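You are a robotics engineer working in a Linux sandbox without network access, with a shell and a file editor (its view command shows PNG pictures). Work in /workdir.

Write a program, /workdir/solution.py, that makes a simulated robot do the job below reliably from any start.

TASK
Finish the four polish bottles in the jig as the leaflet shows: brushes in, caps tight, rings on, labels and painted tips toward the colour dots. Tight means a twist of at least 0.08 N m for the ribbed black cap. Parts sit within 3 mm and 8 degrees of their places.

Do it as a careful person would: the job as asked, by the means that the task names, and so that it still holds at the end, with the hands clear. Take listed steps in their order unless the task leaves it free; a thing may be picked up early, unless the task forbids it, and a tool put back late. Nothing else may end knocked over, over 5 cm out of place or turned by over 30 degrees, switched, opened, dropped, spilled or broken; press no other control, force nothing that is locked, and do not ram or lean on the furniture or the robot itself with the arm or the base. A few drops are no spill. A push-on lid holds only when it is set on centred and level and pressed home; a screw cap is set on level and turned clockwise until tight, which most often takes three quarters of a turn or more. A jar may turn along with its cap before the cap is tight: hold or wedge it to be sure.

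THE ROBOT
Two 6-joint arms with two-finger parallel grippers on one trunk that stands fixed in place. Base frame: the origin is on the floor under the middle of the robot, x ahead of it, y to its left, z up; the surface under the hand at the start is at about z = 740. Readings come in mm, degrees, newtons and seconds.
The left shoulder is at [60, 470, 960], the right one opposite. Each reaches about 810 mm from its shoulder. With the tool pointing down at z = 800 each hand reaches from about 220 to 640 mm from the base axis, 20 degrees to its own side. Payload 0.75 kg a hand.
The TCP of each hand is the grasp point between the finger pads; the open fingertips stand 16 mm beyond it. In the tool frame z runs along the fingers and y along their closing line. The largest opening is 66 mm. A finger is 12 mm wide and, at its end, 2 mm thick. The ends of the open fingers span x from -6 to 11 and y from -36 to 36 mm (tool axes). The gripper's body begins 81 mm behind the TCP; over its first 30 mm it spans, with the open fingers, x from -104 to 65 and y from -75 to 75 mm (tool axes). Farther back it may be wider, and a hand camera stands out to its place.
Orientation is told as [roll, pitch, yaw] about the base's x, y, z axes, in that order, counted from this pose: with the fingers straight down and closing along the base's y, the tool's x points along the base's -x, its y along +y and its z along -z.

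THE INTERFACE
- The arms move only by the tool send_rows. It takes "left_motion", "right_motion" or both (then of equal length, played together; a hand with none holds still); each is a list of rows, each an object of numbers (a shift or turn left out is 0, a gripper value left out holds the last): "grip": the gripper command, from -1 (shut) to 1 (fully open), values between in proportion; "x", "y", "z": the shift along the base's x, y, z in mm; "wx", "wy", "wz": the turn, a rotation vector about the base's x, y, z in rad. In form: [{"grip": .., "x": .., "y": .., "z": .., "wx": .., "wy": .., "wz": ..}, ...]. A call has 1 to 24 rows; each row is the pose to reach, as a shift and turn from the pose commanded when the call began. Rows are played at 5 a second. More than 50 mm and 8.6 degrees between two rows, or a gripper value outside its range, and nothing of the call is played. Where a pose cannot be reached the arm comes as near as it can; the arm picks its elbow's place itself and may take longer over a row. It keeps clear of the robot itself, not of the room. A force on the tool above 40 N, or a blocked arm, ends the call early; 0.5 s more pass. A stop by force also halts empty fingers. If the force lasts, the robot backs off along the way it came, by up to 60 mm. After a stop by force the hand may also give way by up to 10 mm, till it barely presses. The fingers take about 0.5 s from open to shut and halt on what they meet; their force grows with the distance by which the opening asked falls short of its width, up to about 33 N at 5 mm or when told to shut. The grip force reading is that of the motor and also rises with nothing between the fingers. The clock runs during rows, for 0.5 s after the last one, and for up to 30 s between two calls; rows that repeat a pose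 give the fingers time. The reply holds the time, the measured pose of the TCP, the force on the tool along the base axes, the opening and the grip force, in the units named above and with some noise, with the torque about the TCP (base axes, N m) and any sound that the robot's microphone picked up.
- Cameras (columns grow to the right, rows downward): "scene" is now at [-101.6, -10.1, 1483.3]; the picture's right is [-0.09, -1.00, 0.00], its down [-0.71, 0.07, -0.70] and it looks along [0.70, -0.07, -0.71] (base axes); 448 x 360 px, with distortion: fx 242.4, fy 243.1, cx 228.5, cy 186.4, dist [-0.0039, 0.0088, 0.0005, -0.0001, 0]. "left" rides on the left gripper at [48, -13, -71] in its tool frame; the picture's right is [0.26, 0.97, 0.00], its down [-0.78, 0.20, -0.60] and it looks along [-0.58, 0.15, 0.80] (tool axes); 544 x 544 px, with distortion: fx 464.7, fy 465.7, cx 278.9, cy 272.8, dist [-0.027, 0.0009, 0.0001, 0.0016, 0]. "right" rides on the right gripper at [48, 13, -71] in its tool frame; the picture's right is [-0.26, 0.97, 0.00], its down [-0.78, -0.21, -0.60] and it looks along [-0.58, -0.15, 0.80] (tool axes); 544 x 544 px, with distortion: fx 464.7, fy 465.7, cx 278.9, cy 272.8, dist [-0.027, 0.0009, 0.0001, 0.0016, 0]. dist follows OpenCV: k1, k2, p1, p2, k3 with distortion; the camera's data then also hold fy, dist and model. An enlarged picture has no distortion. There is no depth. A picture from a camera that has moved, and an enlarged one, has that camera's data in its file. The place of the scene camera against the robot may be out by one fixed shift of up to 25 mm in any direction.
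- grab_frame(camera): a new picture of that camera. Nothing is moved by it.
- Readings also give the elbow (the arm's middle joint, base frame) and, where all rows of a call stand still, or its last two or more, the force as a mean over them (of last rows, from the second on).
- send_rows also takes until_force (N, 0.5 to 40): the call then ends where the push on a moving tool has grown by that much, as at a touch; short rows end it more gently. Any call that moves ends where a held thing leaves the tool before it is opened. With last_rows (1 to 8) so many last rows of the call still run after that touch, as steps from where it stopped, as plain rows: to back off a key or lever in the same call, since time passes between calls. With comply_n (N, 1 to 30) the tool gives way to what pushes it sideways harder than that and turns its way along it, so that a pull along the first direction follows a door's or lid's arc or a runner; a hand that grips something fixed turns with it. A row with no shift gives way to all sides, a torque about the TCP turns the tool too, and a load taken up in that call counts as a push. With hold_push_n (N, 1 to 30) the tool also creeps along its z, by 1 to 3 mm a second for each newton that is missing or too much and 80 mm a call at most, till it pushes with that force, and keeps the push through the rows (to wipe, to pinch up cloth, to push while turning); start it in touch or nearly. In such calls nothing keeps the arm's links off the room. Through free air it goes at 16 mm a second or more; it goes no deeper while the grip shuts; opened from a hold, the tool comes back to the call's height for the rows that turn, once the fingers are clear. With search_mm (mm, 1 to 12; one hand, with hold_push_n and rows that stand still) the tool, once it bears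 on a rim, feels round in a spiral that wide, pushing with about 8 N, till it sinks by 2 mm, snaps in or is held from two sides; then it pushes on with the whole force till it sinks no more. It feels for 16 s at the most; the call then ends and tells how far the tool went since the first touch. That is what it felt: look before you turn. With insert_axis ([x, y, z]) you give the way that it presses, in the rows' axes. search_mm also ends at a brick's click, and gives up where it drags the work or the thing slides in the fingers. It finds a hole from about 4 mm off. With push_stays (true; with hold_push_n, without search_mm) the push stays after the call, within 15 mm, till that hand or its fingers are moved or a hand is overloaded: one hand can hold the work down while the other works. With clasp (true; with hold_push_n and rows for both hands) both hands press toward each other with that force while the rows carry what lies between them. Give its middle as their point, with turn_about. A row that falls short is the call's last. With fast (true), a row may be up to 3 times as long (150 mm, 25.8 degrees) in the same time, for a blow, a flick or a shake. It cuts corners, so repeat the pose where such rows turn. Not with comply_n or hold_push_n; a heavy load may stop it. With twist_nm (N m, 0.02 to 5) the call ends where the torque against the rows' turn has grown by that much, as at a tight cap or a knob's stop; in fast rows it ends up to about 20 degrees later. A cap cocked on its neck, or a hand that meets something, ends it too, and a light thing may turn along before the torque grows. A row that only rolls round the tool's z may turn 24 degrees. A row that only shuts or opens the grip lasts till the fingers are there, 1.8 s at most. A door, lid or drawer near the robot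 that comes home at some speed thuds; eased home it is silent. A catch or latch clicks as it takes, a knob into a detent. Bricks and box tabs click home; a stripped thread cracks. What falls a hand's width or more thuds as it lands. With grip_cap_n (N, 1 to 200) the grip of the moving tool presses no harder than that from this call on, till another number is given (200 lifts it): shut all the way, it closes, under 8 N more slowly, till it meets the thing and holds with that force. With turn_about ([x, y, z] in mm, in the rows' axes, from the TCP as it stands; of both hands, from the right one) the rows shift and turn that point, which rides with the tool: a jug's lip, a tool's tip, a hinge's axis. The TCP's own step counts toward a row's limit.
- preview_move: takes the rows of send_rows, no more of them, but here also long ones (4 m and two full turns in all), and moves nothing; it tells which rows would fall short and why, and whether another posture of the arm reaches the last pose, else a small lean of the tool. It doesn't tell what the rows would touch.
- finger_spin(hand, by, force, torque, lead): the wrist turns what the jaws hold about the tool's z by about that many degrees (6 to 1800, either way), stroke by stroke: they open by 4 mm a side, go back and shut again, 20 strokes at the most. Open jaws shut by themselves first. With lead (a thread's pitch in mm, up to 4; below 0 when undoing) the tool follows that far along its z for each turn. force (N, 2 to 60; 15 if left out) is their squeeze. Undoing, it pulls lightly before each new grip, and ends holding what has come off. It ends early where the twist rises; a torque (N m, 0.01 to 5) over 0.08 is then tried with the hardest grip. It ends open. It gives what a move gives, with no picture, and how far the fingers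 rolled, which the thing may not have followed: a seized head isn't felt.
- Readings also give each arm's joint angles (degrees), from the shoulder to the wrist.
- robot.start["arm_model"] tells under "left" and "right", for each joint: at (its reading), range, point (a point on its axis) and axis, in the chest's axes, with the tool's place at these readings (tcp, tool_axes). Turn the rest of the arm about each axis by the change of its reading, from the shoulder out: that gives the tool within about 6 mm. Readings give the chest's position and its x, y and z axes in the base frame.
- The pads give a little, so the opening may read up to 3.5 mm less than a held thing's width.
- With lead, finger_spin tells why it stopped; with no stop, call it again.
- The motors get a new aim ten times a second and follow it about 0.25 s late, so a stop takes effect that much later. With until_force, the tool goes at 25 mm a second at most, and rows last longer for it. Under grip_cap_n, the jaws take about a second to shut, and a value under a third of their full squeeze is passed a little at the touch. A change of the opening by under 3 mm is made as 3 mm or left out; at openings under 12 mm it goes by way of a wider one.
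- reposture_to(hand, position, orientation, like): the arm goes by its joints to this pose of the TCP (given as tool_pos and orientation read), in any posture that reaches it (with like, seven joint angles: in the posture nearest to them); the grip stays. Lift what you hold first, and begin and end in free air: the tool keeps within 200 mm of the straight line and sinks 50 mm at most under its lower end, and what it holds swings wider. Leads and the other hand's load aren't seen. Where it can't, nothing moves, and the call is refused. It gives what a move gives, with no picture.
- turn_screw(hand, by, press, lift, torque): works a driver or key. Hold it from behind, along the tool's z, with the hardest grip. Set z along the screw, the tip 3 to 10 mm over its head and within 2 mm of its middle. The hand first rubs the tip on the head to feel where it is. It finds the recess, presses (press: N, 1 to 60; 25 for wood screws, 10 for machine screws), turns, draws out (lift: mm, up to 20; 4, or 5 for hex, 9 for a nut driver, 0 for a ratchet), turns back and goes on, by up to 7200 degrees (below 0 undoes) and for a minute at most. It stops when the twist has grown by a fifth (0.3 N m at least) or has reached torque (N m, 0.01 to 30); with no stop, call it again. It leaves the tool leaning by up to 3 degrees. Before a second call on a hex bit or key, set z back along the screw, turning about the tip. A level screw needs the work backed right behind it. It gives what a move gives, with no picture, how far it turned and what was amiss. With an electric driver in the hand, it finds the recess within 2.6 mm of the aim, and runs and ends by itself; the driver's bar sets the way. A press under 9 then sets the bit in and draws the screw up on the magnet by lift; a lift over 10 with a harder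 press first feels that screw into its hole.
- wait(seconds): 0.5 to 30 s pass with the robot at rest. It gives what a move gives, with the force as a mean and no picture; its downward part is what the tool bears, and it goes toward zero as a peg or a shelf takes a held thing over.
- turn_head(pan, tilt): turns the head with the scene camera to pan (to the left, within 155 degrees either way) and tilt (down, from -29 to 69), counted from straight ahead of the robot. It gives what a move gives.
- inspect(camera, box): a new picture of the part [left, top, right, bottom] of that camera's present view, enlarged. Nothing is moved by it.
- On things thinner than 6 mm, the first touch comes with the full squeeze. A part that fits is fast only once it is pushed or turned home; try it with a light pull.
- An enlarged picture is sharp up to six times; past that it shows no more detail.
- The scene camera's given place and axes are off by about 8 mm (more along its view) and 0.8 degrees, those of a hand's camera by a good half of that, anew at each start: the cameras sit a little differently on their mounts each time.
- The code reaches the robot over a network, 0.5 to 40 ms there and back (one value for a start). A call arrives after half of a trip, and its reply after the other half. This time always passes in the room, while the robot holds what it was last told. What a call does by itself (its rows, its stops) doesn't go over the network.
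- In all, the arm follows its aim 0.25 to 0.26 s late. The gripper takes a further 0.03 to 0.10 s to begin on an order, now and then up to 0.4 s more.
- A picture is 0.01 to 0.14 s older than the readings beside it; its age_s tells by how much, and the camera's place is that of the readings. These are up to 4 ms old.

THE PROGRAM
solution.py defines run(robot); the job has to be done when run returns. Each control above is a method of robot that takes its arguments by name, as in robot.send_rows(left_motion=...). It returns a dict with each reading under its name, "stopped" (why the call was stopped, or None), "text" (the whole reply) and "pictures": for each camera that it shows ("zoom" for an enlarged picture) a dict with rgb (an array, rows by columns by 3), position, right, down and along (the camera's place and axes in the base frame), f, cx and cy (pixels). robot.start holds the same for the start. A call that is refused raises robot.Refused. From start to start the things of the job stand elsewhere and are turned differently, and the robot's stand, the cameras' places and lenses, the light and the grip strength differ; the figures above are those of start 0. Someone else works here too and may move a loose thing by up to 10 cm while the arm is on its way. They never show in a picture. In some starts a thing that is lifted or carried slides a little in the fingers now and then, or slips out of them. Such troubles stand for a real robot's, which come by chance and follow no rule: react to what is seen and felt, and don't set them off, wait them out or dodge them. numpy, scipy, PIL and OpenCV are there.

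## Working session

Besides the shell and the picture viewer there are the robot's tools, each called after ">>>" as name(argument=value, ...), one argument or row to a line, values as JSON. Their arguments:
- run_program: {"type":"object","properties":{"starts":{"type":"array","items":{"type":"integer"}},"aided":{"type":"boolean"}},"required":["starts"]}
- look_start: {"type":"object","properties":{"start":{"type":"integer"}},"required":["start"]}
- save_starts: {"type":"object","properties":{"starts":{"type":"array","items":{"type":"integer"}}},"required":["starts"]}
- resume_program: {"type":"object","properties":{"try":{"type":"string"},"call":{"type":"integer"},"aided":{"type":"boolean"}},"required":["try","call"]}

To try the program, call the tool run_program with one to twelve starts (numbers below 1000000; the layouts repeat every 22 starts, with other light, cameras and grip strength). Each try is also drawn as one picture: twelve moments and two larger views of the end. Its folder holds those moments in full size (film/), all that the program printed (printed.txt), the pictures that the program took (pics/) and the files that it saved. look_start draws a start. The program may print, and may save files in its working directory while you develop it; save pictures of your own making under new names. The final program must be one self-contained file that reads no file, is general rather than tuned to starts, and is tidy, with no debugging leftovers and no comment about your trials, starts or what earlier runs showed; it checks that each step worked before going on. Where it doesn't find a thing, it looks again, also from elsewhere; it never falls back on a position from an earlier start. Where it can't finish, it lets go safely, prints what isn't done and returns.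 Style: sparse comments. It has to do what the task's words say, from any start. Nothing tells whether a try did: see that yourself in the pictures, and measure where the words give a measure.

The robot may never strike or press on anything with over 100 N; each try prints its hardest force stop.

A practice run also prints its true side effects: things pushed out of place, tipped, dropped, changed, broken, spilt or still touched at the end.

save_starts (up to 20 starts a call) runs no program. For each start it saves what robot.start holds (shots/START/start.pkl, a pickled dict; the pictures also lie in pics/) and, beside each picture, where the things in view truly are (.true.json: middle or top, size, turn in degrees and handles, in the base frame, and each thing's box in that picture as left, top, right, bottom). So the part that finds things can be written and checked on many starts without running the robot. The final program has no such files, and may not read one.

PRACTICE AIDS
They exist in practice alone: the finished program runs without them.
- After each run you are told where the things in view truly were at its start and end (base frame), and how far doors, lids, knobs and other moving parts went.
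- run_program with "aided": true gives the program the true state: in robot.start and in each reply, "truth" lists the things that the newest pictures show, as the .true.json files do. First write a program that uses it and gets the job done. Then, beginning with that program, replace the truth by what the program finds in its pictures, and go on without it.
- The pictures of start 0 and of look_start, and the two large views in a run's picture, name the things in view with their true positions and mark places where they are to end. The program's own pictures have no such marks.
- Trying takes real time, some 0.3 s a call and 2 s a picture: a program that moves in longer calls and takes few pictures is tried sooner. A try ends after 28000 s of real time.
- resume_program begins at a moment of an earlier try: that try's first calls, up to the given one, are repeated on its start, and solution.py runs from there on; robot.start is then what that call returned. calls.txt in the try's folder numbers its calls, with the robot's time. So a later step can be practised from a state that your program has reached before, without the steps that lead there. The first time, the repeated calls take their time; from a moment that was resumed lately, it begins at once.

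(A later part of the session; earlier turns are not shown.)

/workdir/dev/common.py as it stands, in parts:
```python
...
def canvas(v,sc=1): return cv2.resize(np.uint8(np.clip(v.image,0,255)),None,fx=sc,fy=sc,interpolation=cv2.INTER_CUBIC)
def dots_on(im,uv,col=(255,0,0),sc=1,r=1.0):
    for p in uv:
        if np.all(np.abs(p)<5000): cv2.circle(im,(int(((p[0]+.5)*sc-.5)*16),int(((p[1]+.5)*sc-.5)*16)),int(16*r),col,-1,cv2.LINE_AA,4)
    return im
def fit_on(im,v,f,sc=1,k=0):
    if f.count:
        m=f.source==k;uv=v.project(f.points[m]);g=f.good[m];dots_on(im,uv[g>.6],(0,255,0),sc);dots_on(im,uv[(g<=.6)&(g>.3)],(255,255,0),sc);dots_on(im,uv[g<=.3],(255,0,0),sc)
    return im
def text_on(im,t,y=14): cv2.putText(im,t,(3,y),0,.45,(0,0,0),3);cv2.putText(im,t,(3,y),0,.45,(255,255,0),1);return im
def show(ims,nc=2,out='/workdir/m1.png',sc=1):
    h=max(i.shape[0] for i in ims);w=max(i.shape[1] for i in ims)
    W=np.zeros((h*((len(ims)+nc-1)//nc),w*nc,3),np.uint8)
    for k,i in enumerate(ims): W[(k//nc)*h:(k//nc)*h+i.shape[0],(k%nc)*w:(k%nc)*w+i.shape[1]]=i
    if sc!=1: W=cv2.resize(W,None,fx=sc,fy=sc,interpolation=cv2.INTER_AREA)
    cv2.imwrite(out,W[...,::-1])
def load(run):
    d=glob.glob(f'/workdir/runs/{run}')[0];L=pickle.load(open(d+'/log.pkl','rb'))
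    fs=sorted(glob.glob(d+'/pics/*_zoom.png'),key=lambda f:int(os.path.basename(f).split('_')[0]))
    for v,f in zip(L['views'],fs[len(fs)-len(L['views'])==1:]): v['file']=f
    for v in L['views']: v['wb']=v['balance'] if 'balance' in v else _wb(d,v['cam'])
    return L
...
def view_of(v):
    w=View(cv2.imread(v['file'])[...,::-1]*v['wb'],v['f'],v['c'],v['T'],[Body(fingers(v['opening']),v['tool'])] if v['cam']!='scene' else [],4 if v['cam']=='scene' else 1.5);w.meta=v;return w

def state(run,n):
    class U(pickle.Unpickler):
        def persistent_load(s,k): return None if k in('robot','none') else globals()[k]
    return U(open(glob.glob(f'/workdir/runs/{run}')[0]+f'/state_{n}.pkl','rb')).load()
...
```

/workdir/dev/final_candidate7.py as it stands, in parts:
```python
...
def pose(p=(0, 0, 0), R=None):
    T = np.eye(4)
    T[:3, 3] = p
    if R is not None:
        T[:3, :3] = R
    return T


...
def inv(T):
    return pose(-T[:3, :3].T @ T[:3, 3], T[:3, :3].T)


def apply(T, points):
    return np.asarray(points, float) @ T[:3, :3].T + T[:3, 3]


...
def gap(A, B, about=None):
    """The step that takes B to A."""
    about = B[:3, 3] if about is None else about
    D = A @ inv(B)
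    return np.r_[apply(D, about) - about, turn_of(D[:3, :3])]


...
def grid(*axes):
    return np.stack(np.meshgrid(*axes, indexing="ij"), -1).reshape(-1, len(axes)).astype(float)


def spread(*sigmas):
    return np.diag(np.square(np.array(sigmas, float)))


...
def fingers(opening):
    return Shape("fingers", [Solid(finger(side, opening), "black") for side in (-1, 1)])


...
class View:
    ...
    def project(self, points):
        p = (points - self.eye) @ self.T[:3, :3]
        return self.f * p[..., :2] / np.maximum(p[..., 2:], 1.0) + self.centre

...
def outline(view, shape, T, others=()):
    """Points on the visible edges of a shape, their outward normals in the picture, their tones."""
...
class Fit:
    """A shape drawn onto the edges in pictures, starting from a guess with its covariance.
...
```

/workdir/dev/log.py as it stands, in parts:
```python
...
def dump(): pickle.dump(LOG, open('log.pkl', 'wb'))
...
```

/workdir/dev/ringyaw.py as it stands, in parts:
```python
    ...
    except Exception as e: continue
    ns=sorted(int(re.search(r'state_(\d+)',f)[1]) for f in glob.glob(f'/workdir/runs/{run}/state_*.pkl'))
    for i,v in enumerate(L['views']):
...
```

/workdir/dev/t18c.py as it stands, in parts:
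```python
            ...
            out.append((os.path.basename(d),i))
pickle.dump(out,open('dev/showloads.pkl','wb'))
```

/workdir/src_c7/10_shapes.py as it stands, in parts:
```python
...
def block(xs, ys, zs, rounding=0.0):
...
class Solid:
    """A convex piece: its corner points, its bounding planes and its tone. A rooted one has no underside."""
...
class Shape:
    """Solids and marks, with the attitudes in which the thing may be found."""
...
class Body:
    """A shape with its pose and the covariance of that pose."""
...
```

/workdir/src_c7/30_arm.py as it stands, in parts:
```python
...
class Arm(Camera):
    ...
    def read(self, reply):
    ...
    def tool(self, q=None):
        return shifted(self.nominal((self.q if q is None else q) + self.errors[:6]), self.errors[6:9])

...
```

```bash
cd /workdir && cat src/50_bench.py; sed -n 1,82p src/25_find.py
```

```text
# -------------------------------------------------------- looking and moving

class Part(Body):
    """A thing to be placed. It is oriented once its label or its open end is known."""

    def __init__(self, shape, T):
        super().__init__(shape, T)
        self.kind, self.colour = shape.name, shape.tone
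        self.located, self.oriented = False, self.kind in ("ring", "brush")
        self.slot, self.done, self.tries, self.grasped, self.views = None, False, 0, 0, []
        self.twirls, self.allowance = 0, 0.0

    @property
    def racked(self):
        return self.kind == "brush" and self.slot is None and self.T[2, 2] > 0.9


AREA = Shape("area", [Solid(lathe((120, 0), (120, 10)))])


def shape_of(kind, slot):
    return {"bottle": bottle(COLOURS[slot]), "ring": ring(COLOURS[slot]), "cap": CAP, "brush": BRUSH}[kind]


class Bench:
    """The robot, what it knows of the things on the table, and how it gets about."""

    def __init__(self, robot):
        self.robot = robot
        self.head = Head(robot)
        self.arms = self.left, self.right = Arm(robot, "left"), Arm(robot, "right")
        self.calibration = Calibration([self.head, *self.arms])
        self.jig, self.boards, self.parts, self.fixtures = None, [], [], [STAND]
        self.limits = np.array([(200, -450), (790, 540)], float)
        self.random, self.lost, self.trouble = np.random.default_rng(0), None, None
        self.disproved, self.doubted = [], []

    def supports(self):
        return self.boards + [self.jig] * (self.jig is not None)

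    def things(self, *but):
        held = [arm.load for arm in self.arms]
        return [body for body in self.supports() + self.parts if body not in (*but, *held)]

    def obstacles(self, *but):
        return self.fixtures + self.things(*but)

    def nearer(self, at):
        return min(self.arms, key=lambda arm: norm(at - arm.shoulder))

    # ---- moving

    def riders(self, arm):
        """Points of the hand and its load."""
        load = [apply(arm.held, arm.load.shape.surface)] if arm.load else []
        return np.vstack([hand_points(arm.opening), *load])

    def travel(self, arm, q, hold):
        if not np.isfinite(q).all():
            raise Trouble("out of reach")
        groups = [self.obstacles()] + [[CLUTTER]] * (arm.load is None)
        if not arm.follow(arm.sweep(*route(arm, q, self.riders(arm), groups)), hold=hold):
            raise Trouble(f"the {arm.name} arm was stopped: {arm.stopped}")

    def go(self, arm, q, hold=2):
        self.park(self.right if arm is self.left else self.left, 330)
        self.travel(arm, q, hold)

    def park(self, arm, unless_beyond=np.inf):
        T = pose((300, 450 * arm.side, 930), aim(-10 * arm.side))
        if arm.tool()[1, 3] * arm.side < unless_beyond and norm(arm.miss(T)) > 30:
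            self.travel(arm, arm.joints(T), 0)

    def overlook(self, at, span):
        """A picture by the scene camera with the arms out of the way."""
        for arm in self.arms:
            self.park(arm)
        return self.head.look(np.array(at, float), span)

    def watch(self, arm, body, earlier=(), wanted=None, slant=42, distances=(170, 220, 280)):
        """Looks at a thing from a new side, if possible from one of the wanted directions."""
        q, poses, eyes = (np.concatenate(column) for column in
                          zip(*[viewpoints(arm, body.at, distance) for distance in distances]))
        toward = unit(eyes - body.at)
        cost = np.abs(angle(toward, Z) - slant) / 25 + norm(eyes - body.at) / 200 + norm(q - arm.q) / 250
        cost += ramp(q[:, 2], 36, 24) + 0.3 * self.random.random(len(cost)) + 3 * hidden(body.at, eyes, [STAND])
        for view in earlier:
            cost += 2 * ramp(angle(toward, view.eye - body.at), 55, 10)
        if wanted is not None:
            cost += 3 * ramp((toward @ wanted.T).max(1), 0.6, 0.2)
        order = np.argsort(cost)[:600]
        order = order[room(poses[order], hand_points(66), self.obstacles() + [CLUTTER], 15) > 12][:60]
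        if not len(order):
            raise Trouble(f"no view of the {body.shape.name}")
        points = apply(body.T, body.shape.surface[::7])
        best = min(order, key=lambda i: cost[i] + 4 * hidden(eyes[i], points, self.things(body)).mean())
        if arm.opening < 60:
            arm.set_opening(66, 1)
        self.go(arm, q[best])
        return arm.look(body.at, body.shape.radius + 35)

    def scan(self, at):
        return self.watch(self.nearer(at), Body(AREA, pose(at)), distances=(300,))

    # ---- landmarks

    def find_jig(self, near=None):
        """Looks for the jig with the scene camera and, failing that, with the hands' cameras."""
        places = [near] * (near is not None) + [(520, 40), (350, 0), (520, 200), (520, -150)]
        last = self.jig.T if self.jig else None
        filled = [part.slot for part in self.parts if part.kind == "bottle" and part.slot is not None]
        closer = [last[:2, 3], (260, 0), (260, -150), (260, 150), (420, 0)] if self.jig else []
        for count, at in enumerate(places + closer):
            at = np.r_[at, JIG_TOP]
            view = self.overlook(at, 190) if count < len(places) else self.scan(at)
            for T in [spot_jig(view)] + [spot_jig(view, filled=filled), last] * bool(filled):
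                if T is not None:
                    self.jig = self.jig or Body(JIG, T)
                    self.put_jig(T)
                    self.calibration.mark(self.jig)
                    if self.sight_jig(self.head.look(self.jig.at, 165) if count < len(places) else view, learn=True):
                        return
            if last is not None:
                self.put_jig(last)
        raise Trouble("the jig is not in sight")

    def put_jig(self, T):
        self.jig.T = flat(*T[:2, 3], JIG_TOP, heading(T[:3, 0]))
        for part in self.parts:
            if part.slot is not None:
                part.T = self.jig.T @ part.seat

    def sight_jig(self, view, hiding=(), learn=False):
        """The fit of the jig in a picture, or None. It goes into the calibration or else into the jig's pose."""
        cov = view.camera.doubt(view.q, self.jig.at) + spread(6, 6, 1.5, 0.1, 0.1, 2)
        others = self.things(self.jig) + list(hiding)
        starts = [(spot_jig(view, self.jig.T, cov), 2.5), (None, 6), (None, 14)]
        if view.camera is self.head:
            starts += [(shifted(self.jig.T, step), 4) for step in np.vstack([circle(6, 0, 6), circle(12, 0, 9)])]
        fit = max((Fit([view], JIG, self.jig.T, cov, others, reach, start) for start, reach in starts),
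                  key=lambda fit: fit.score)
        if fit.score < (0.6 if fit.count >= 40 else 0.75) or fit.count < 20:
            return None
        if learn:
            self.calibration.add(view, fit, self.jig)
        self.put_jig(self.jig.T if learn else fit.T)
        return fit

    def sight_fingers(self, arm):
        """Finds how the camera sits on the hand from where the fingers show."""
        def worth(fit):
            points, normals, _ = outline(view, fit.shape, fit.T)
            return fit.score - sample(view.tone("black"), (view.project(points) + 5 * normals)[None]).mean()

        arm.set_opening(50)
        view = arm.look()
        shape, tool = view.screens.pop().shape, arm.tool()
        fits = [Fit([view], shape, tool, spread(6, 6, 6, 0.5, 0.5, 0.5), (), 3.5, tool @ pose(d))
                for d in grid(*[range(-12, 13, 6)] * 3)]
        fit = max((fit for fit in fits if fit.score > 0.85), key=worth, default=None)
        if fit and fit.score > 0.92:
            self.calibration.add(view, fit)
            arm.sighted = True
        arm.set_opening(66, 1)

    def calibrate(self, arm, count):
        """Looks at the jig, each time from where the arm's pose is least certain."""
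        if arm.opening < 60:
            arm.set_opening(66, 1)
        for _ in range(2 * count + 1):
            options = []
            for along, distance in ((-50, 170), (50, 170), (0, 240)):
                at = apply(self.jig.T, (along, 0, 0))
                q, poses, eyes = viewpoints(arm, at, distance)
                across = np.abs(poses[:, :3, 1] @ self.jig.T[:3, 0])
                keep = np.flatnonzero((across < 0.75) & (eyes[:, 2] > at[2] + 0.55 * distance))
                keep = self.random.permutation(keep)[:60]
                keep = keep[room(poses[keep], hand_points(66), self.obstacles() + [CLUTTER]) > 28]
                options += [(np.linalg.slogdet(arm.doubt(q[i], at))[1] - norm(q[i] - arm.q) / 150, q[i]) for i in keep]
            if not options:
                break
            self.go(arm, max(options, key=lambda option: option[0])[1])
            if not arm.sighted:
                self.sight_fingers(arm)
            count -= bool(self.sight_jig(arm.look(), learn=True))
            if count <= 0 and arm.sighted:
                break
        if count > 0:
            raise Trouble(f"the {arm.name} hand gets no good view of the jig")

    def find_board(self, shape, side):
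        last = next((board for board in self.boards if board.shape is shape), None)
        if last:
            fit = Fit([self.overlook(last.at, 160)], shape, last.T, spread(4, 4, 2, 0.3, 0.3, 1), [self.jig], 3)
            if fit.score > 0.45 and norm(gap(fit.T, last.T)) < 8:
                return last
        for at, span in (((580, 290 * side), 200), ((520, 250 * side), 260), ((640, 330 * side), 260)):
            fit = spot_board(self.overlook((*at, TABLE), span), shape, [self.jig], last)
            if fit:
                view = self.head.look(fit.T[:3, 3], 160)
                fit = Fit([view], shape, fit.T, spread(8, 8, 4, 0.5, 0.5, 2), [self.jig], 5)
                board = Body(shape, flat(*fit.T[:2, 3], TABLE + 8, heading(fit.T[:3, 0])))
                self.calibration.mark(board)
                self.calibration.add(view, fit, board)
                return board
        if not last:
            raise Trouble("a board is not in sight")
        return last

    def find_boards(self):
        """Finds the two boards and, from them, the leaflet behind, the other job to the right and the wall."""
        self.boards = [self.find_board(BOTTLE_BOARD, 1), self.find_board(BRUSH_BOARD, -1)]
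        rack = self.boards[1]
        self.parts = [part for part in self.parts if not part.racked]
        self.parts += [Part(BRUSH, pose(at)) for at in racked_brushes(self.head.look(rack.at, 160), rack.T)]
        if len(self.fixtures) == 1:
            (back, left), right = self.boards[0].at[:2] + (164, 30), rack.at[1] - 205
            leaflet = np.vstack([grid((x, 950), (-700, left), [z]) for x, z in ((back, TABLE), (back + 130, 1000))])
            self.fixtures += [Body(Shape("fixture", [Solid(leaflet)]), np.eye(4)),
                              fixture((200, 800), (-700, right - 15), (700, 830)),
                              fixture((-200, 950), (left + 285, 900), (700, 1400))]
            self.limits = np.array([(120, right), (back + 40, left + 260)])

    def sight_boards(self, view):
        """Corrects the boards, and the loose things around them, by the edges in a close picture."""
        for board in self.boards:
            fit = max((Fit([view], board.shape, board.T, spread(5, 5, 1, 0.2, 0.2, 1), self.things(board), reach)
                       for reach in (4, 10)), key=lambda fit: fit.score)
            if fit.score > 0.6 and fit.count >= 14:
                change = flat(*fit.T[:2, 3], board.at[2], heading(fit.T[:3, 0])) @ inv(board.T)
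                near = [part for part in self.parts if part.slot is None and norm(part.at - board.at) < 200]
                for body in near + [board]:
                    body.T = change @ body.T

    # ---- parts

    def seek(self, view, shape, most):
        """Adds things of that shape where the picture has patches of its tone that nothing known accounts for."""
        tried, found = [], []
        thick = int(10 * view.scale(view.on_level(view.size / 2, TABLE))) if shape is CAP else 1
        tone, least, largest, span = ("black", 12, 130, 0) if shape is BRUSH else (shape.tone, 110, 5000, 24)
        for _ in range(most):
            known = [apply(body.T, solid.points) for body in self.parts for solid in body.shape.solids
                     if tone in (solid.tone, "black")]
            known += [apply(self.jig.T, mark.points) for mark in JIG.marks[1:]]
            uv, area = view.blobs(tone, 12, known, thick)
            places = view.on_level(uv, TABLE + 18)
            size = area / view.scale(places) ** 2
            inside = np.all((places[:, :2] > self.limits[0]) & (places[:, :2] < self.limits[1]), 1)
            for place in places[inside & (size > least) & (size < largest)]:
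                if all(norm(place - other) > 4 for other, _ in tried):
                    tried.append((place, detect([view], shape, place, span, self.things(), self.supports())))
            fits = [fit for _, fit in tried if fit and fit.score > 0.5 and fit.count > 25 and not mere_shadow(view, fit)
                    and view.shows(view.project(apply(fit.T, shape.surface))).mean() > 0.7
                    and all(norm(fit.T[:3, 3] - part.at) > 15 for part in self.parts + self.disproved
                            if (part.kind, part.colour) == (shape.name, shape.tone))]
            if not fits:
                break
            found.append(Part(shape, max(fits, key=lambda fit: fit.score).T))
            self.parts.append(found[-1])
        return found

    def missing(self, kind=None):
        """Shapes of the things not yet found, with their numbers."""
        wanted = [(shape_of(kind, slot), 1) for kind in ("bottle", "ring") for slot in range(4)]
        wanted += [(CAP, 4), (BRUSH, 4)]
        counts = [(shape, count - sum((part.kind, part.colour) == (shape.name, shape.tone) for part in self.parts))
                  for shape, count in wanted]
        return [(shape, count) for shape, count in counts if count > 0 and kind in (None, shape.name)]

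    def survey(self, kind=None):
        """Looks over the table till all the things, or those of one kind, are found."""
        self.find_boards()
        left, right = (board.at[:2] for board in self.boards)
        tiles = [left, right - (40, 20), (560, 30), (340, -230), (340, 270), (320, 20), (660, -260), (600, 430)]
        for at in [self.lost] * (self.lost is not None) + tiles:
            wanted = self.missing(kind)
            view = wanted and self.overlook((*at, TABLE + 15), 165)
            for shape, count in wanted:
                self.seek(view, shape, count)
        for board, kinds in zip(self.boards, (("bottle", "ring"), ("cap",))):
            wanted = [(shape, count) for shape, count in self.missing(kind) if shape.name in kinds]
            view = wanted and self.scan(board.at)
            for shape, count in wanted:
                self.seek(view, shape, count)

    def search(self, kind):
        """Looks for things of one kind with the hands' cameras, first around the place where one was lost."""
        places = grid((220, 370, 510, 650), range(-350, 491, 140), [TABLE + 10])
        if self.lost is not None:
            places = np.vstack([np.r_[self.lost, TABLE + 10], places[np.argsort(norm(places[:, :2] - self.lost))]])
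        wanted = self.missing(kind)
        for at in places:
            view = self.scan(at)
            if any([self.seek(view, shape, count) for shape, count in wanted]):
                return

    def reconsider(self, kind):
        """Looks once more, also at the places where a close look has found nothing."""
        self.disproved = []
        self.survey(kind)

    def locate(self, part):
        """Measures a loose part from two or more sides, till its label or its open end is known."""
        arm, shape, views = self.nearer(part.at), part.shape, []
        others, signs, fit = self.things(part), np.zeros(4), None
        for _ in range(4):
            wanted = None
            if not part.oriented and fit:
                wanted = (np.array([-quarter(part.T, k)[:3, 1] for k in range(4) if signs[k] > -0.5])
                          if part.kind == "bottle" else np.outer((-1, 1), part.T[:3, 2]))
                if len(views) >= 2 and wanted[:, 2].max() < -0.5:
                    break
            views.insert(0, self.watch(arm, part, views, wanted))
            self.sight_boards(views[0])
            span = 8 if fit else 16
            fit = (detect_racked(views, part.at, span, self.boards[1]) if part.racked
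                   else detect(views, shape, part.at, span, others, self.supports(), [part.T]))
            if not fit or fit.score < 0.4:
                fit = None
                if len(views) >= 2:
                    break
                continue
            if part.racked:
                step = fit.T[:3, 3] - part.at
                for body in [self.boards[1]] + [other for other in self.parts if other.racked]:
                    body.T = shifted(body.T, step * (1, 1, 0))
            part.T, part.oriented = fit.T, part.kind in ("ring", "brush")
            signs = self.orient(part, views, fit.poses)
            if len(views) >= 2 and part.oriented and fit.score > 0.6:
                break
        if not fit or fit.score < 0.5:
            self.parts.remove(part)
            self.disproved.append(part)
            self.lost = part.at[:2]
            raise Trouble(f"the {part.kind} is not where it was seen")
        part.located, part.views = True, views

    def orient(self, part, views, poses):
        """Turns the part's frame to where the pictures show the label or the open end."""
        others = self.things(part)
        if part.kind == "cap":
            signs = sum(bore_signs(view, T, others) for view, T in zip(views, poses))
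            part.oriented = abs(signs[0] - signs[1]) > 0.6
            part.T = turned_over(part.T) if signs[1] > signs[0] + 0.1 else part.T
        elif part.kind == "bottle":
            signs = sum(label_signs(view, T, part.colour, others) for view, T in zip(views, poses))
            best, second = np.sort(signs)[:-3:-1]
            part.oriented = best - second > 0.6 and best > -0.3
            if part.oriented:
                part.T = quarter(part.T, signs.argmax())
        else:
            return None
        return signs


def spot_jig(view, guess=None, cov=None, filled=()):
    """The pose of the jig that puts its dots, or the bottles in filled pockets, on blobs of their colours; or None."""
    spots = []
    for slot, colour in enumerate(COLOURS):
        uv, area = view.blobs(colour, 15)
        anchor, least, most = (POCKETS[slot] + Z * 12, 250, 2000) if slot in filled else (DOTS[slot], 60, 300)
        places = view.on_level(uv, JIG_TOP + anchor[2])
        slant = np.abs(view.rays(uv)[:, 2]) / (view.rays(uv) @ view.T[:3, 2])
        size = area / view.scale(places) ** 2 / slant
        near = True if guess is None else norm(places - apply(guess, anchor)) < 60
        keep = (size > least) & (size < most) & near
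        spots.append([None] + [(slot, pixel, place @ (1, 1j, 0), anchor @ (1, 1j, 0))
                               for pixel, place in zip(uv[keep], places[keep])][:6])
    best = (1, None)
    for choice in itertools.product(*spots):
        if choice.count(None) < (2 if guess is None else 3):
            have, uv, places, anchors = map(np.array, zip(*filter(None, choice)))
            spin, origin = np.linalg.lstsq(np.c_[anchors, np.ones(len(have))], places, rcond=None)[0]
            miss = np.abs(places - origin - spin * anchors).max()
            worth = len(have) - miss / (8 if filled else 4) - 6 * abs(abs(spin) - 1)
            if worth > best[0]:
                best = (worth, flat(origin.real, origin.imag, JIG_TOP, np.angle(spin, deg=True)), have, uv)
    if best[1] is None:
        return None
    _, T, have, uv = best
    if guess is None:
        return T
    T, prior = guess, np.linalg.inv(cov)
    for _ in range(5):
        points = apply(T, DOTS[have])
        J = np.vstack([pixel_motion(view, points, np.tile(n, (len(have), 1)), T[:3, 3]) for n in np.eye(2)])
        miss = (uv - view.project(points)).T.ravel()
        T = moved(T, np.linalg.solve(J.T @ J + prior, J.T @ miss - prior @ gap(T, guess, T[:3, 3])))
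    return T


def spot_board(view, shape, others, last=None):
    """Fits a board to the largest patch of wood; its brushes, or else its last pose, tell which way round it lies."""
    wood = cv2.morphologyEx(np.uint8(view.tone("wood") > 0.5), cv2.MORPH_OPEN, np.ones((5, 5)))
    patches = cv2.findContours(wood, cv2.RETR_EXTERNAL, cv2.CHAIN_APPROX_SIMPLE)[0]
    if not patches:
        return None
    border = view.on_level(max(patches, key=cv2.contourArea)[:, 0], TABLE + 8)
    (x, y), (a, b), yaw = cv2.minAreaRect(np.float32(border[:, :2]))
    cov = spread(20, 20, 8, 1, 1, 5)
    fits = [Fit([view], shape, flat(x, y, TABLE + 8, yaw + 90 * (b > a) + flip), cov, others, 25) for flip in (0, 180)]
    if last:
        best = max(fits, key=lambda fit: fit.T[:3, 0] @ last.T[:3, 0])
    else:
        best = max(fits, key=lambda fit: fit.score + 0.1 * (shape is BRUSH_BOARD) * len(racked_brushes(view, fit.T)))
    return best if best.score > 0.45 else None


def racked_brushes(view, T):
    """The holes of the rack over which a white head shows."""
    holes = apply(T, RACK_HOLES)
    heads = holes[:, None] + lathe((2.5, 16), (2.5, 22))
    white = [sample(view.tone("white"), view.project(heads + d)).mean(1) for d in grid((-3, 0, 3), (-3, 0, 3), [0])]
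    return holes[np.max(white, 0) > 0.5]


def detect_racked(views, at, span, board):
    """The best fit of a brush that hangs in the rack near a point."""
    def fit_at(start, views):
        rack = Body(board.shape, shifted(board.T, start - at))
        return Fit(views, BRUSH, pose(start), spread(5, 5, 1.5, 0.7, 0.7, 1), [rack], 3.5)

    steps = np.linspace(-span, span, span // 3 + 1)
    best = max((fit_at(at + d, views[:1]) for d in grid(steps, steps, [0])), key=lambda fit: fit.score)
    return fit_at(best.T[:3, 3], views)


def floor_at(point, supports):
    for body in supports:
        solid = body.shape.solids[0]
        if solid.distance(np.r_[apply(inv(body.T), point)[:2], solid.centre[2]]) < 0:
            return body.at[2]
    return TABLE
```

```bash
cd /workdir && sed -n 110,200p src/30_arm.py; cat > dev/t18d.py <<'E'
from common import *
S=pickle.load(open('dev/showloads.pkl','rb'))
D=[]
for run,i in S:
    try:
        L=load(run); v=L['views'][i]
        ns=sorted(int(f.split('_')[-1][:-4]) for f in glob.glob(f'runs/{run}/state_*.pkl'))
        n=min(ns,key=lambda n:abs(n-v['n']))
        B=state(run,n); prev=L['views'][i-1]
        arm=B.arms[prev['cam']=='right']
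        m=[m for m in L['moves'] if m[0]<=v['n']][-1]
        arm.read(m[2]); tool=arm.tool()
        D.append(dict(run=run,i=i,v={k:x for k,x in v.items()},tool=tool,opening=arm.opening,prev=prev))
        print(run,i,tool[:3,3],arm.opening)
    except Exception as e: print(run,i,'ERR',repr(e))
pickle.dump(D,open('dev/showdata.pkl','wb'))
E
timeout 400 python3 dev/t18d.py
```

```text
        self.q = q if np.all(np.abs(q - told) < 1.5) else told
        self.opening = reply[self.name + "_opening"]
        self.force, self.twist = reply[self.name + "_contact_force"], reply[self.name + "_moment"][2]
        self.stopped = reply.get("stopped")

    def nominal(self, q):
        return shifted(chain(q)[0], self.shoulder)

    def lead(self, q):
        return self.nominal(q + sag(q) + FRICTION * self.slack)

    def tool(self, q=None):
        return shifted(self.nominal((self.q if q is None else q) + self.errors[:6]), self.errors[6:9])

    def joints(self, T):
        """NaN where out of reach, or where the elbow would swing out to the side, toward the wall."""
        q = joints_for(shifted(T, -self.shoulder - self.errors[6:9])) - self.errors[:6]
        swing, lean = np.radians(q[..., :1]), np.radians(q[..., 1:2])
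        outward = self.side * np.sin(swing) * (UPPER_ARM[0] * np.cos(lean) + UPPER_ARM[2] * np.sin(lean))
        return np.where(outward < 55, q, np.nan)

    def mount(self):
        return moved(self.given, self.errors[9:])

    def place(self, q):
        return self.tool(q) @ self.mount()

    def jacobian(self, q, about):
        T, places, axes = chain(q + self.errors[:6])
        return np.hstack([screws(axes, places + self.shoulder + self.errors[6:9], about), slides(np.eye(3)),
                          slides(T[:3, :3].T), screws(T[:3, :3].T, self.place(q)[:3, 3], about)])

    def screens(self):
        return [Body(fingers(self.opening), self.tool())]

    def dropped(self):
        return self.load is not None and self.opening < 3

    def play(self, orders, grips=None, **options):
        """Sends commanded poses, split up as far as the limits on rows ask."""
        rows, last = [], self.order
        for i, order in enumerate(orders):
            step = gap(order, last)
            count = int(max(norm(step[:3]) / 48, norm(step[3:]) / 8.3)) + 1
            rows += [(moved(last, step * k / count), self.grip if grips is None else grips[i])
                     for k in range(1, count + 1)]
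            last = order
        for first in range(0, len(rows), 24):
            batch = rows[first:first + 24]
            steps = [gap(order, self.order) * np.r_[1, 1, 1, [np.pi / 180] * 3] for order, _ in batch]
            motion = [dict(zip(("x", "y", "z", "wx", "wy", "wz", "grip"), map(float, (*step, grip))))
                      for step, (_, grip) in zip(steps, batch)]
            try:
                self.read(self.robot.send_rows(**{self.name + "_motion": motion}, **options))
            except self.robot.Refused as refusal:
                raise Trouble(f"a move was refused: {refusal}")
            self.order, self.grip = batch[-1]
            if self.stopped:
                self.slack = np.zeros(6)
                self.order, self.spindle = self.lead(self.q), 0.1 * Z
                return False
        return True

    def anchor(self):
        """Reckons the commanded pose anew after a free move; the spindle averages what these tell of its z axis."""
        order = self.lead(self.q)
        self.order, self.spindle = order, 0.95 * order[:3, :3].T @ self.order[:3, :3] @ self.spindle + Z

    def follow(self, path, free=True, hold=1, **options):
        """Runs through joint angles, leading each joint by its friction and its sag."""
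        orders, last = [], self.q
        for q in path:
            slack = np.where(np.abs(q - last) > 0.02, np.sign(q - last), self.slack)
            reverses, self.slack = any(slack[:3] != self.slack[:3]), slack
            orders += [self.lead(last)] * (reverses and not orders) + [self.lead(q)]
            last = q
        done = self.play(orders + orders[-1:] * hold, **options)
        if self.dropped():
            raise Trouble(f"the {self.load.kind} has slipped out")
        if free and done:
            self.anchor()
        return done

    def line(self, T, pace=8.0, **options):
        """Moves the tool straight to a pose, by that many millimetres a row."""
        start = self.tool()
        step = gap(T, start)
        shares = np.linspace(0, 1, int(max(norm(step[:3]) / pace, norm(step[3:]) / 5)) + 2)[1:]
        path = self.joints(np.array([moved(start, step * share) for share in shares]))
        path = path[np.isfinite(path).all(1)]
        if len(path) < 0.6 * len(shares):
035_start18 91 [ 382.   -148.53  929.06] 7.6
036_start18 91 [ 380.29 -150.2   929.39] 7.6
037_start9 81 [ 379.91 -149.22  929.37] 7.6
038_start20 195 [ 384.25 -152.04  926.29] 7.5
038_start20 198 [ 379.07 -150.21  932.49] 7.5
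038_start20 205 [ 383.1  -147.56  935.37] 7.5
038_start20 212 [ 382.14 -149.39  935.75] 7.5
038_start20 215 [ 381.64 -148.5   932.93] 7.5
041_start101 80 [ 381.59 -149.41  932.52] 7.6
041_start104 81 [ 378.86 -149.8   928.91] 7.6
041_start106 92 [ 380.71 -149.79  932.79] 7.6
042_start108 69 [ 382.16 -150.31  918.59] 7.4
043_start114 80 [ 380.96 -148.17  931.57] 7.6
043_start120 81 [ 380.62 -150.92  927.62] 7.8
044_start126 75 [ 381.45 -149.08  929.15] 7.5
044_start128 93 [ 380.29 -149.43  930.6 ] 7.5
046_start135 61 [ 379.12 -151.76  928.31] 7.6
047_start150 91 [ 382.58 -151.33  929.04] 7.5
048_start158 82 [ 381.95 -150.27  931.67] 7.8
061_start2115 76 [ 382.54 -148.39  936.38] 7.6
061_start2130 93 [ 380.13 -151.73  929.09] 7.4
066_start2215 47 [378.86 150.23 928.06] 26.7
071_start2420 67 [ 380.85 -150.49  933.26] 7.5
071_start2440 69 [ 378.28 -149.71  921.79] 7.6
078_start2526 90 [ 381.13 -149.17  929.68] 7.6
```

```bash
cd /workdir && cat > dev/t18e.py <<'E'
from common import *
D=pickle.load(open('dev/showdata.pkl','rb'))
ims=[]
for d in [D[k] for k in (0,2,3,10,11,12,18,21,24)]:
    v=view_of(d['v']); sc=2
    f=Fit([v], fingers(d['opening']), d['tool'], spread(4, 4, 4, 0.7, 0.7, 0.7), (), 8)
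    im=canvas(v,sc)
    p,_,_=outline(v,f.shape,d['tool']); dots_on(im,v.project(p),(0,128,255),sc,1)
    fit_on(im,v,f,sc)
    c=v.project(apply(d['tool'],Z*-15)); x,y=(c*sc).astype(int)
    ims.append(text_on(im[max(y-190,0):y+190,max(x-210,0):x+210].copy(),f"{d['run']} {f.score:.2f} {gap(f.T,d['tool'])[:3]}"))
show(ims,3)
E
python3 dev/t18e.py
```

```text
(no output)
```

View /workdir/m1.png

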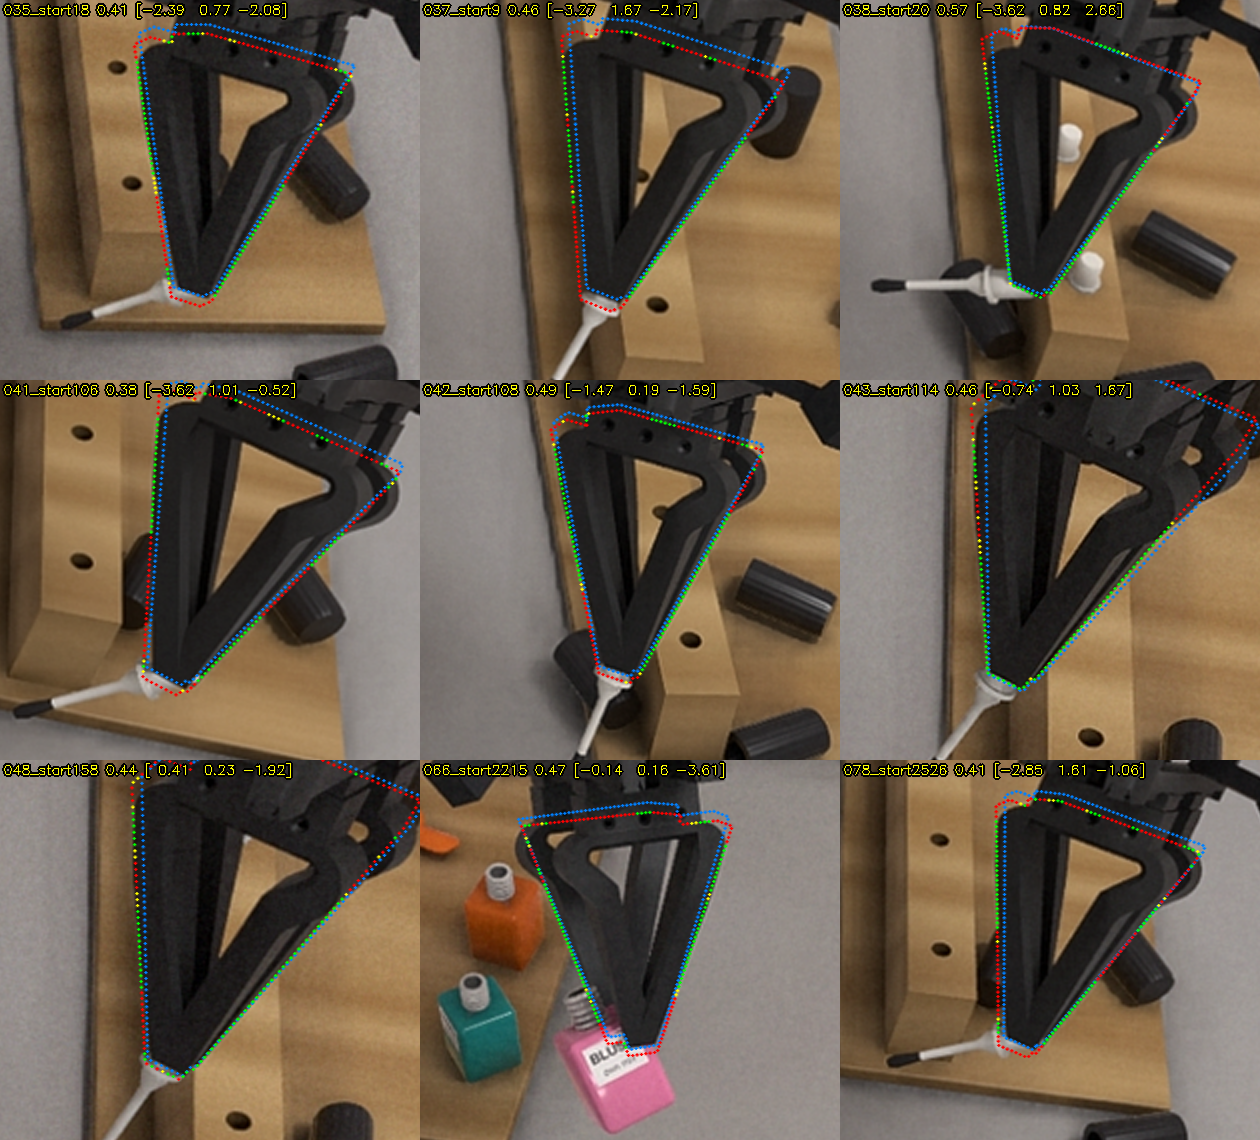

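```bash
cd /workdir && sed -n 1,98p src/10_shapes.py; cat > dev/t18f.py <<'E'
from common import *
D=pickle.load(open('dev/showdata.pkl','rb'))
ims=[]
cut=float(sys.argv[1]); 
PALM=Shape("palm",[Solid(block((-45,45),(-70,70),(-100,cut)))])
for k,d in enumerate(D):
    v=view_of(d['v']); sc=3
    cov=spread(4, 4, 4, 0.7, 0.7, 0.7); others=[Body(PALM,d['tool'])]
    t=time.time()
    fits=[Fit([v], fingers(d['opening']), d['tool'], cov, others, 3, d['tool']@pose((x,0,z))) for x,z in grid((-4,0,4),(-4,0,4))]
    f=max(fits,key=lambda f:f.score)
    print(k,d['run'],round(f.score,2),f.count,(inv(d['tool'])@f.T)[:3,3],np.round(sorted([g.score for g in fits])[::-1][:4],2),round(time.time()-t,2))
    im=canvas(v,sc)
    fit_on(im,v,f,sc)
    c=v.project(apply(d['tool'],Z*3)); x,y=(c*sc).astype(int)
    ims.append(text_on(im[max(y-130,0):y+130,max(x-130,0):x+130].copy(),f"{d['run']} {f.score:.2f}"))
show(ims,5)
E
python3 dev/t18f.py -35
```

```text
# ------------------------------------------------------------------ shapes

def circle(r, z, n=32, centre=(0, 0)):
    a = np.arange(n) * 2 * np.pi / n
    return np.stack([centre[0] + r * np.cos(a), centre[1] + r * np.sin(a), np.full(n, float(z))], 1)


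def lathe(*profile):
    return np.vstack([circle(r, z) for r, z in profile])


def block(xs, ys, zs, rounding=0.0):
    if not rounding:
        return grid(xs, ys, zs)
    lats = np.radians([0, 30, 60, 90])
    ball = np.vstack([circle(np.cos(a), np.sin(a), 16)[:5] for a in lats])
    sides = grid(*[(-1, 1)] * 3)
    cores = grid(xs, ys, zs) - rounding * sides
    return np.unique(np.round(cores[:, None] + rounding * ball * sides[:, None], 3).reshape(-1, 3), axis=0)


def skin(xs, ys, zs, step):
    points = grid(*[np.linspace(a, b, int((b - a) / step) + 2) for a, b in (xs, ys, zs)])
    return points[np.any((points == points.min(0)) | (points == points.max(0)), 1)]


FACETS = unit(np.vstack([circle(1, 0, 16), circle(1, 1, 8), circle(1, -1, 8), Z, -Z]))


class Solid:
    """A convex piece: its corner points, its bounding planes and its tone. A rooted one has no underside."""

    def __init__(self, points, tone=None, traced=True, rooted=False):
        self.points, self.tone, self.traced = np.asarray(points, float), tone, traced
        own = ConvexHull(self.points).equations[:, :3] if len(points) <= 16 else np.zeros((0, 3))
        self.normals = np.unique(np.round(np.vstack([own, FACETS]), 4), axis=0)
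        self.normals = self.normals[(self.normals[:, 2] > -0.1) | (not rooted)]
        self.extent = (self.points @ self.normals.T).max(0)
        self.centre = (self.points.min(0) + self.points.max(0)) / 2
        self.radius = norm(self.points - self.centre).max()

    def distance(self, points):
        return (points @ self.normals.T - self.extent).max(-1)

    def surface(self, step=5.0):
        """Points spread over its faces."""
        middle = self.points.mean(0)
        rays = skin(*zip(self.points.min(0), self.points.max(0)), step) - middle
        slope = np.maximum(rays @ self.normals.T, 1e-9)
        return middle + rays * ((self.extent - middle @ self.normals.T) / slope).min(1)[:, None]

    def entry(self, origin, rays, grow=0.0):
        """How far along each ray it enters the solid; infinite if it misses."""
        slope = rays @ self.normals.T
        at = (self.extent + grow - origin @ self.normals.T) / np.where(np.abs(slope) < 1e-9, 1e-9, slope)
        enter = np.where(slope < 0, at, 0).max(-1)
        return np.where(enter < np.where(slope >= 0, at, np.inf).min(-1), enter, np.inf)


class Mark:
    """A closed line on a face, with the tone to its left; a bore's rim shows only through its window."""

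    def __init__(self, points, facing=Z, tone=None, step=2.0, window=None):
        points = np.asarray(points, float)
        sides = np.roll(points, -1, 0) - points
        counts = np.maximum(1, np.round(norm(sides) / step)).astype(int)
        self.points = np.vstack([p + s * ((np.arange(n) + 0.5) / n)[:, None]
                                 for p, s, n in zip(points, sides, counts)])
        self.along = np.repeat(unit(sides), counts, 0)
        self.facing, self.tone, self.window = np.asarray(facing, float), tone, window


class Shape:
    """Solids and marks, with the attitudes in which the thing may be found."""

    def __init__(self, name, solids, marks=(), step=1.5, attitudes=()):
        self.name, self.solids, self.marks, self.step = name, solids, list(marks), step
        self.attitudes, self.tone = attitudes, solids[0].tone
        self.points = np.vstack([s.points for s in solids])
        self.radius = norm(self.points).max()
        self.surface = np.vstack([solid.surface() for solid in solids]) if len(attitudes) else self.points


class Body:
    """A shape with its pose and the covariance of that pose."""

    def __init__(self, shape, T, cov=None):
        self.shape, self.T = shape, T
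        self.cov = spread(5, 5, 5, 5, 5, 5) if cov is None else cov

    @property
    def at(self):
        return self.T[:3, 3]


def square(x, y, a, b, z):
0 035_start18 0.8 63 [0.91 0.97 0.02] [0.8  0.8  0.8  0.65] 0.06
1 036_start18 0.8 63 [0.61 0.97 0.14] [0.8  0.79 0.79 0.78] 0.06
2 037_start9 0.73 67 [0.54 1.13 0.82] [0.73 0.72 0.72 0.72] 0.06
3 038_start20 0.83 64 [0.66 1.45 0.73] [0.83 0.83 0.83 0.82] 0.06
4 038_start20 0.82 65 [0.35 1.67 0.96] [0.82 0.82 0.82 0.82] 0.06
5 038_start20 0.88 64 [0.49 1.37 0.87] [0.88 0.88 0.87 0.87] 0.06
6 038_start20 0.85 65 [0.56 1.47 1.05] [0.85 0.84 0.84 0.82] 0.06
7 038_start20 0.81 65 [0.4  1.47 0.84] [0.81 0.8  0.8  0.8 ] 0.06
8 041_start101 0.79 64 [ 0.9   1.15 -0.64] [0.79 0.73 0.63 0.62] 0.06
9 041_start104 0.69 42 [  2.97  -3.54 -12.1 ] [0.69 0.69 0.69 0.68] 0.05
10 041_start106 0.66 69 [0.94 0.52 0.64] [0.66 0.66 0.55 0.55] 0.06
11 042_start108 0.78 59 [ 0.98  0.75 -0.34] [0.78 0.77 0.76 0.68] 0.05
12 043_start114 0.85 43 [-0.64  0.74 -0.74] [0.85 0.85 0.84 0.84] 0.05
13 043_start120 0.87 66 [2.21 0.35 2.15] [0.87 0.87 0.87 0.69] 0.06
14 044_start126 0.79 61 [ 0.62  1.17 -0.3 ] [0.79 0.77 0.77 0.6 ] 0.06
15 044_start128 0.57 66 [0.95 0.45 0.23] [0.57 0.57 0.57 0.43] 0.06
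16 046_start135 0.78 61 [-0.29  1.34 -0.75] [0.78 0.74 0.73 0.71] 0.06
17 047_start150 0.79 65 [ 0.36  0.78 -0.35] [0.79 0.78 0.78 0.78] 0.06
18 048_start158 0.82 45 [ 0.02  0.71 -0.19] [0.82 0.81 0.81 0.79] 0.05
19 061_start2115 0.86 63 [ 0.07  0.99 -0.74] [0.86 0.85 0.85 0.82] 0.06
20 061_start2130 0.59 64 [0.29 0.64 0.36] [0.59 0.58 0.58 0.56] 0.06
21 066_start2215 0.84 72 [ 0.77 -0.71 -0.45] [0.84 0.84 0.83 0.55] 0.06
22 071_start2420 0.75 68 [0.71 1.12 0.82] [0.75 0.75 0.72 0.66] 0.06
23 071_start2440 0.76 61 [1.18 0.97 0.41] [0.76 0.75 0.74 0.54] 0.06
24 078_start2526 0.54 67 [ 0.3  -0.19  0.1 ] [0.54 0.54 0.54 0.54] 0.06
```

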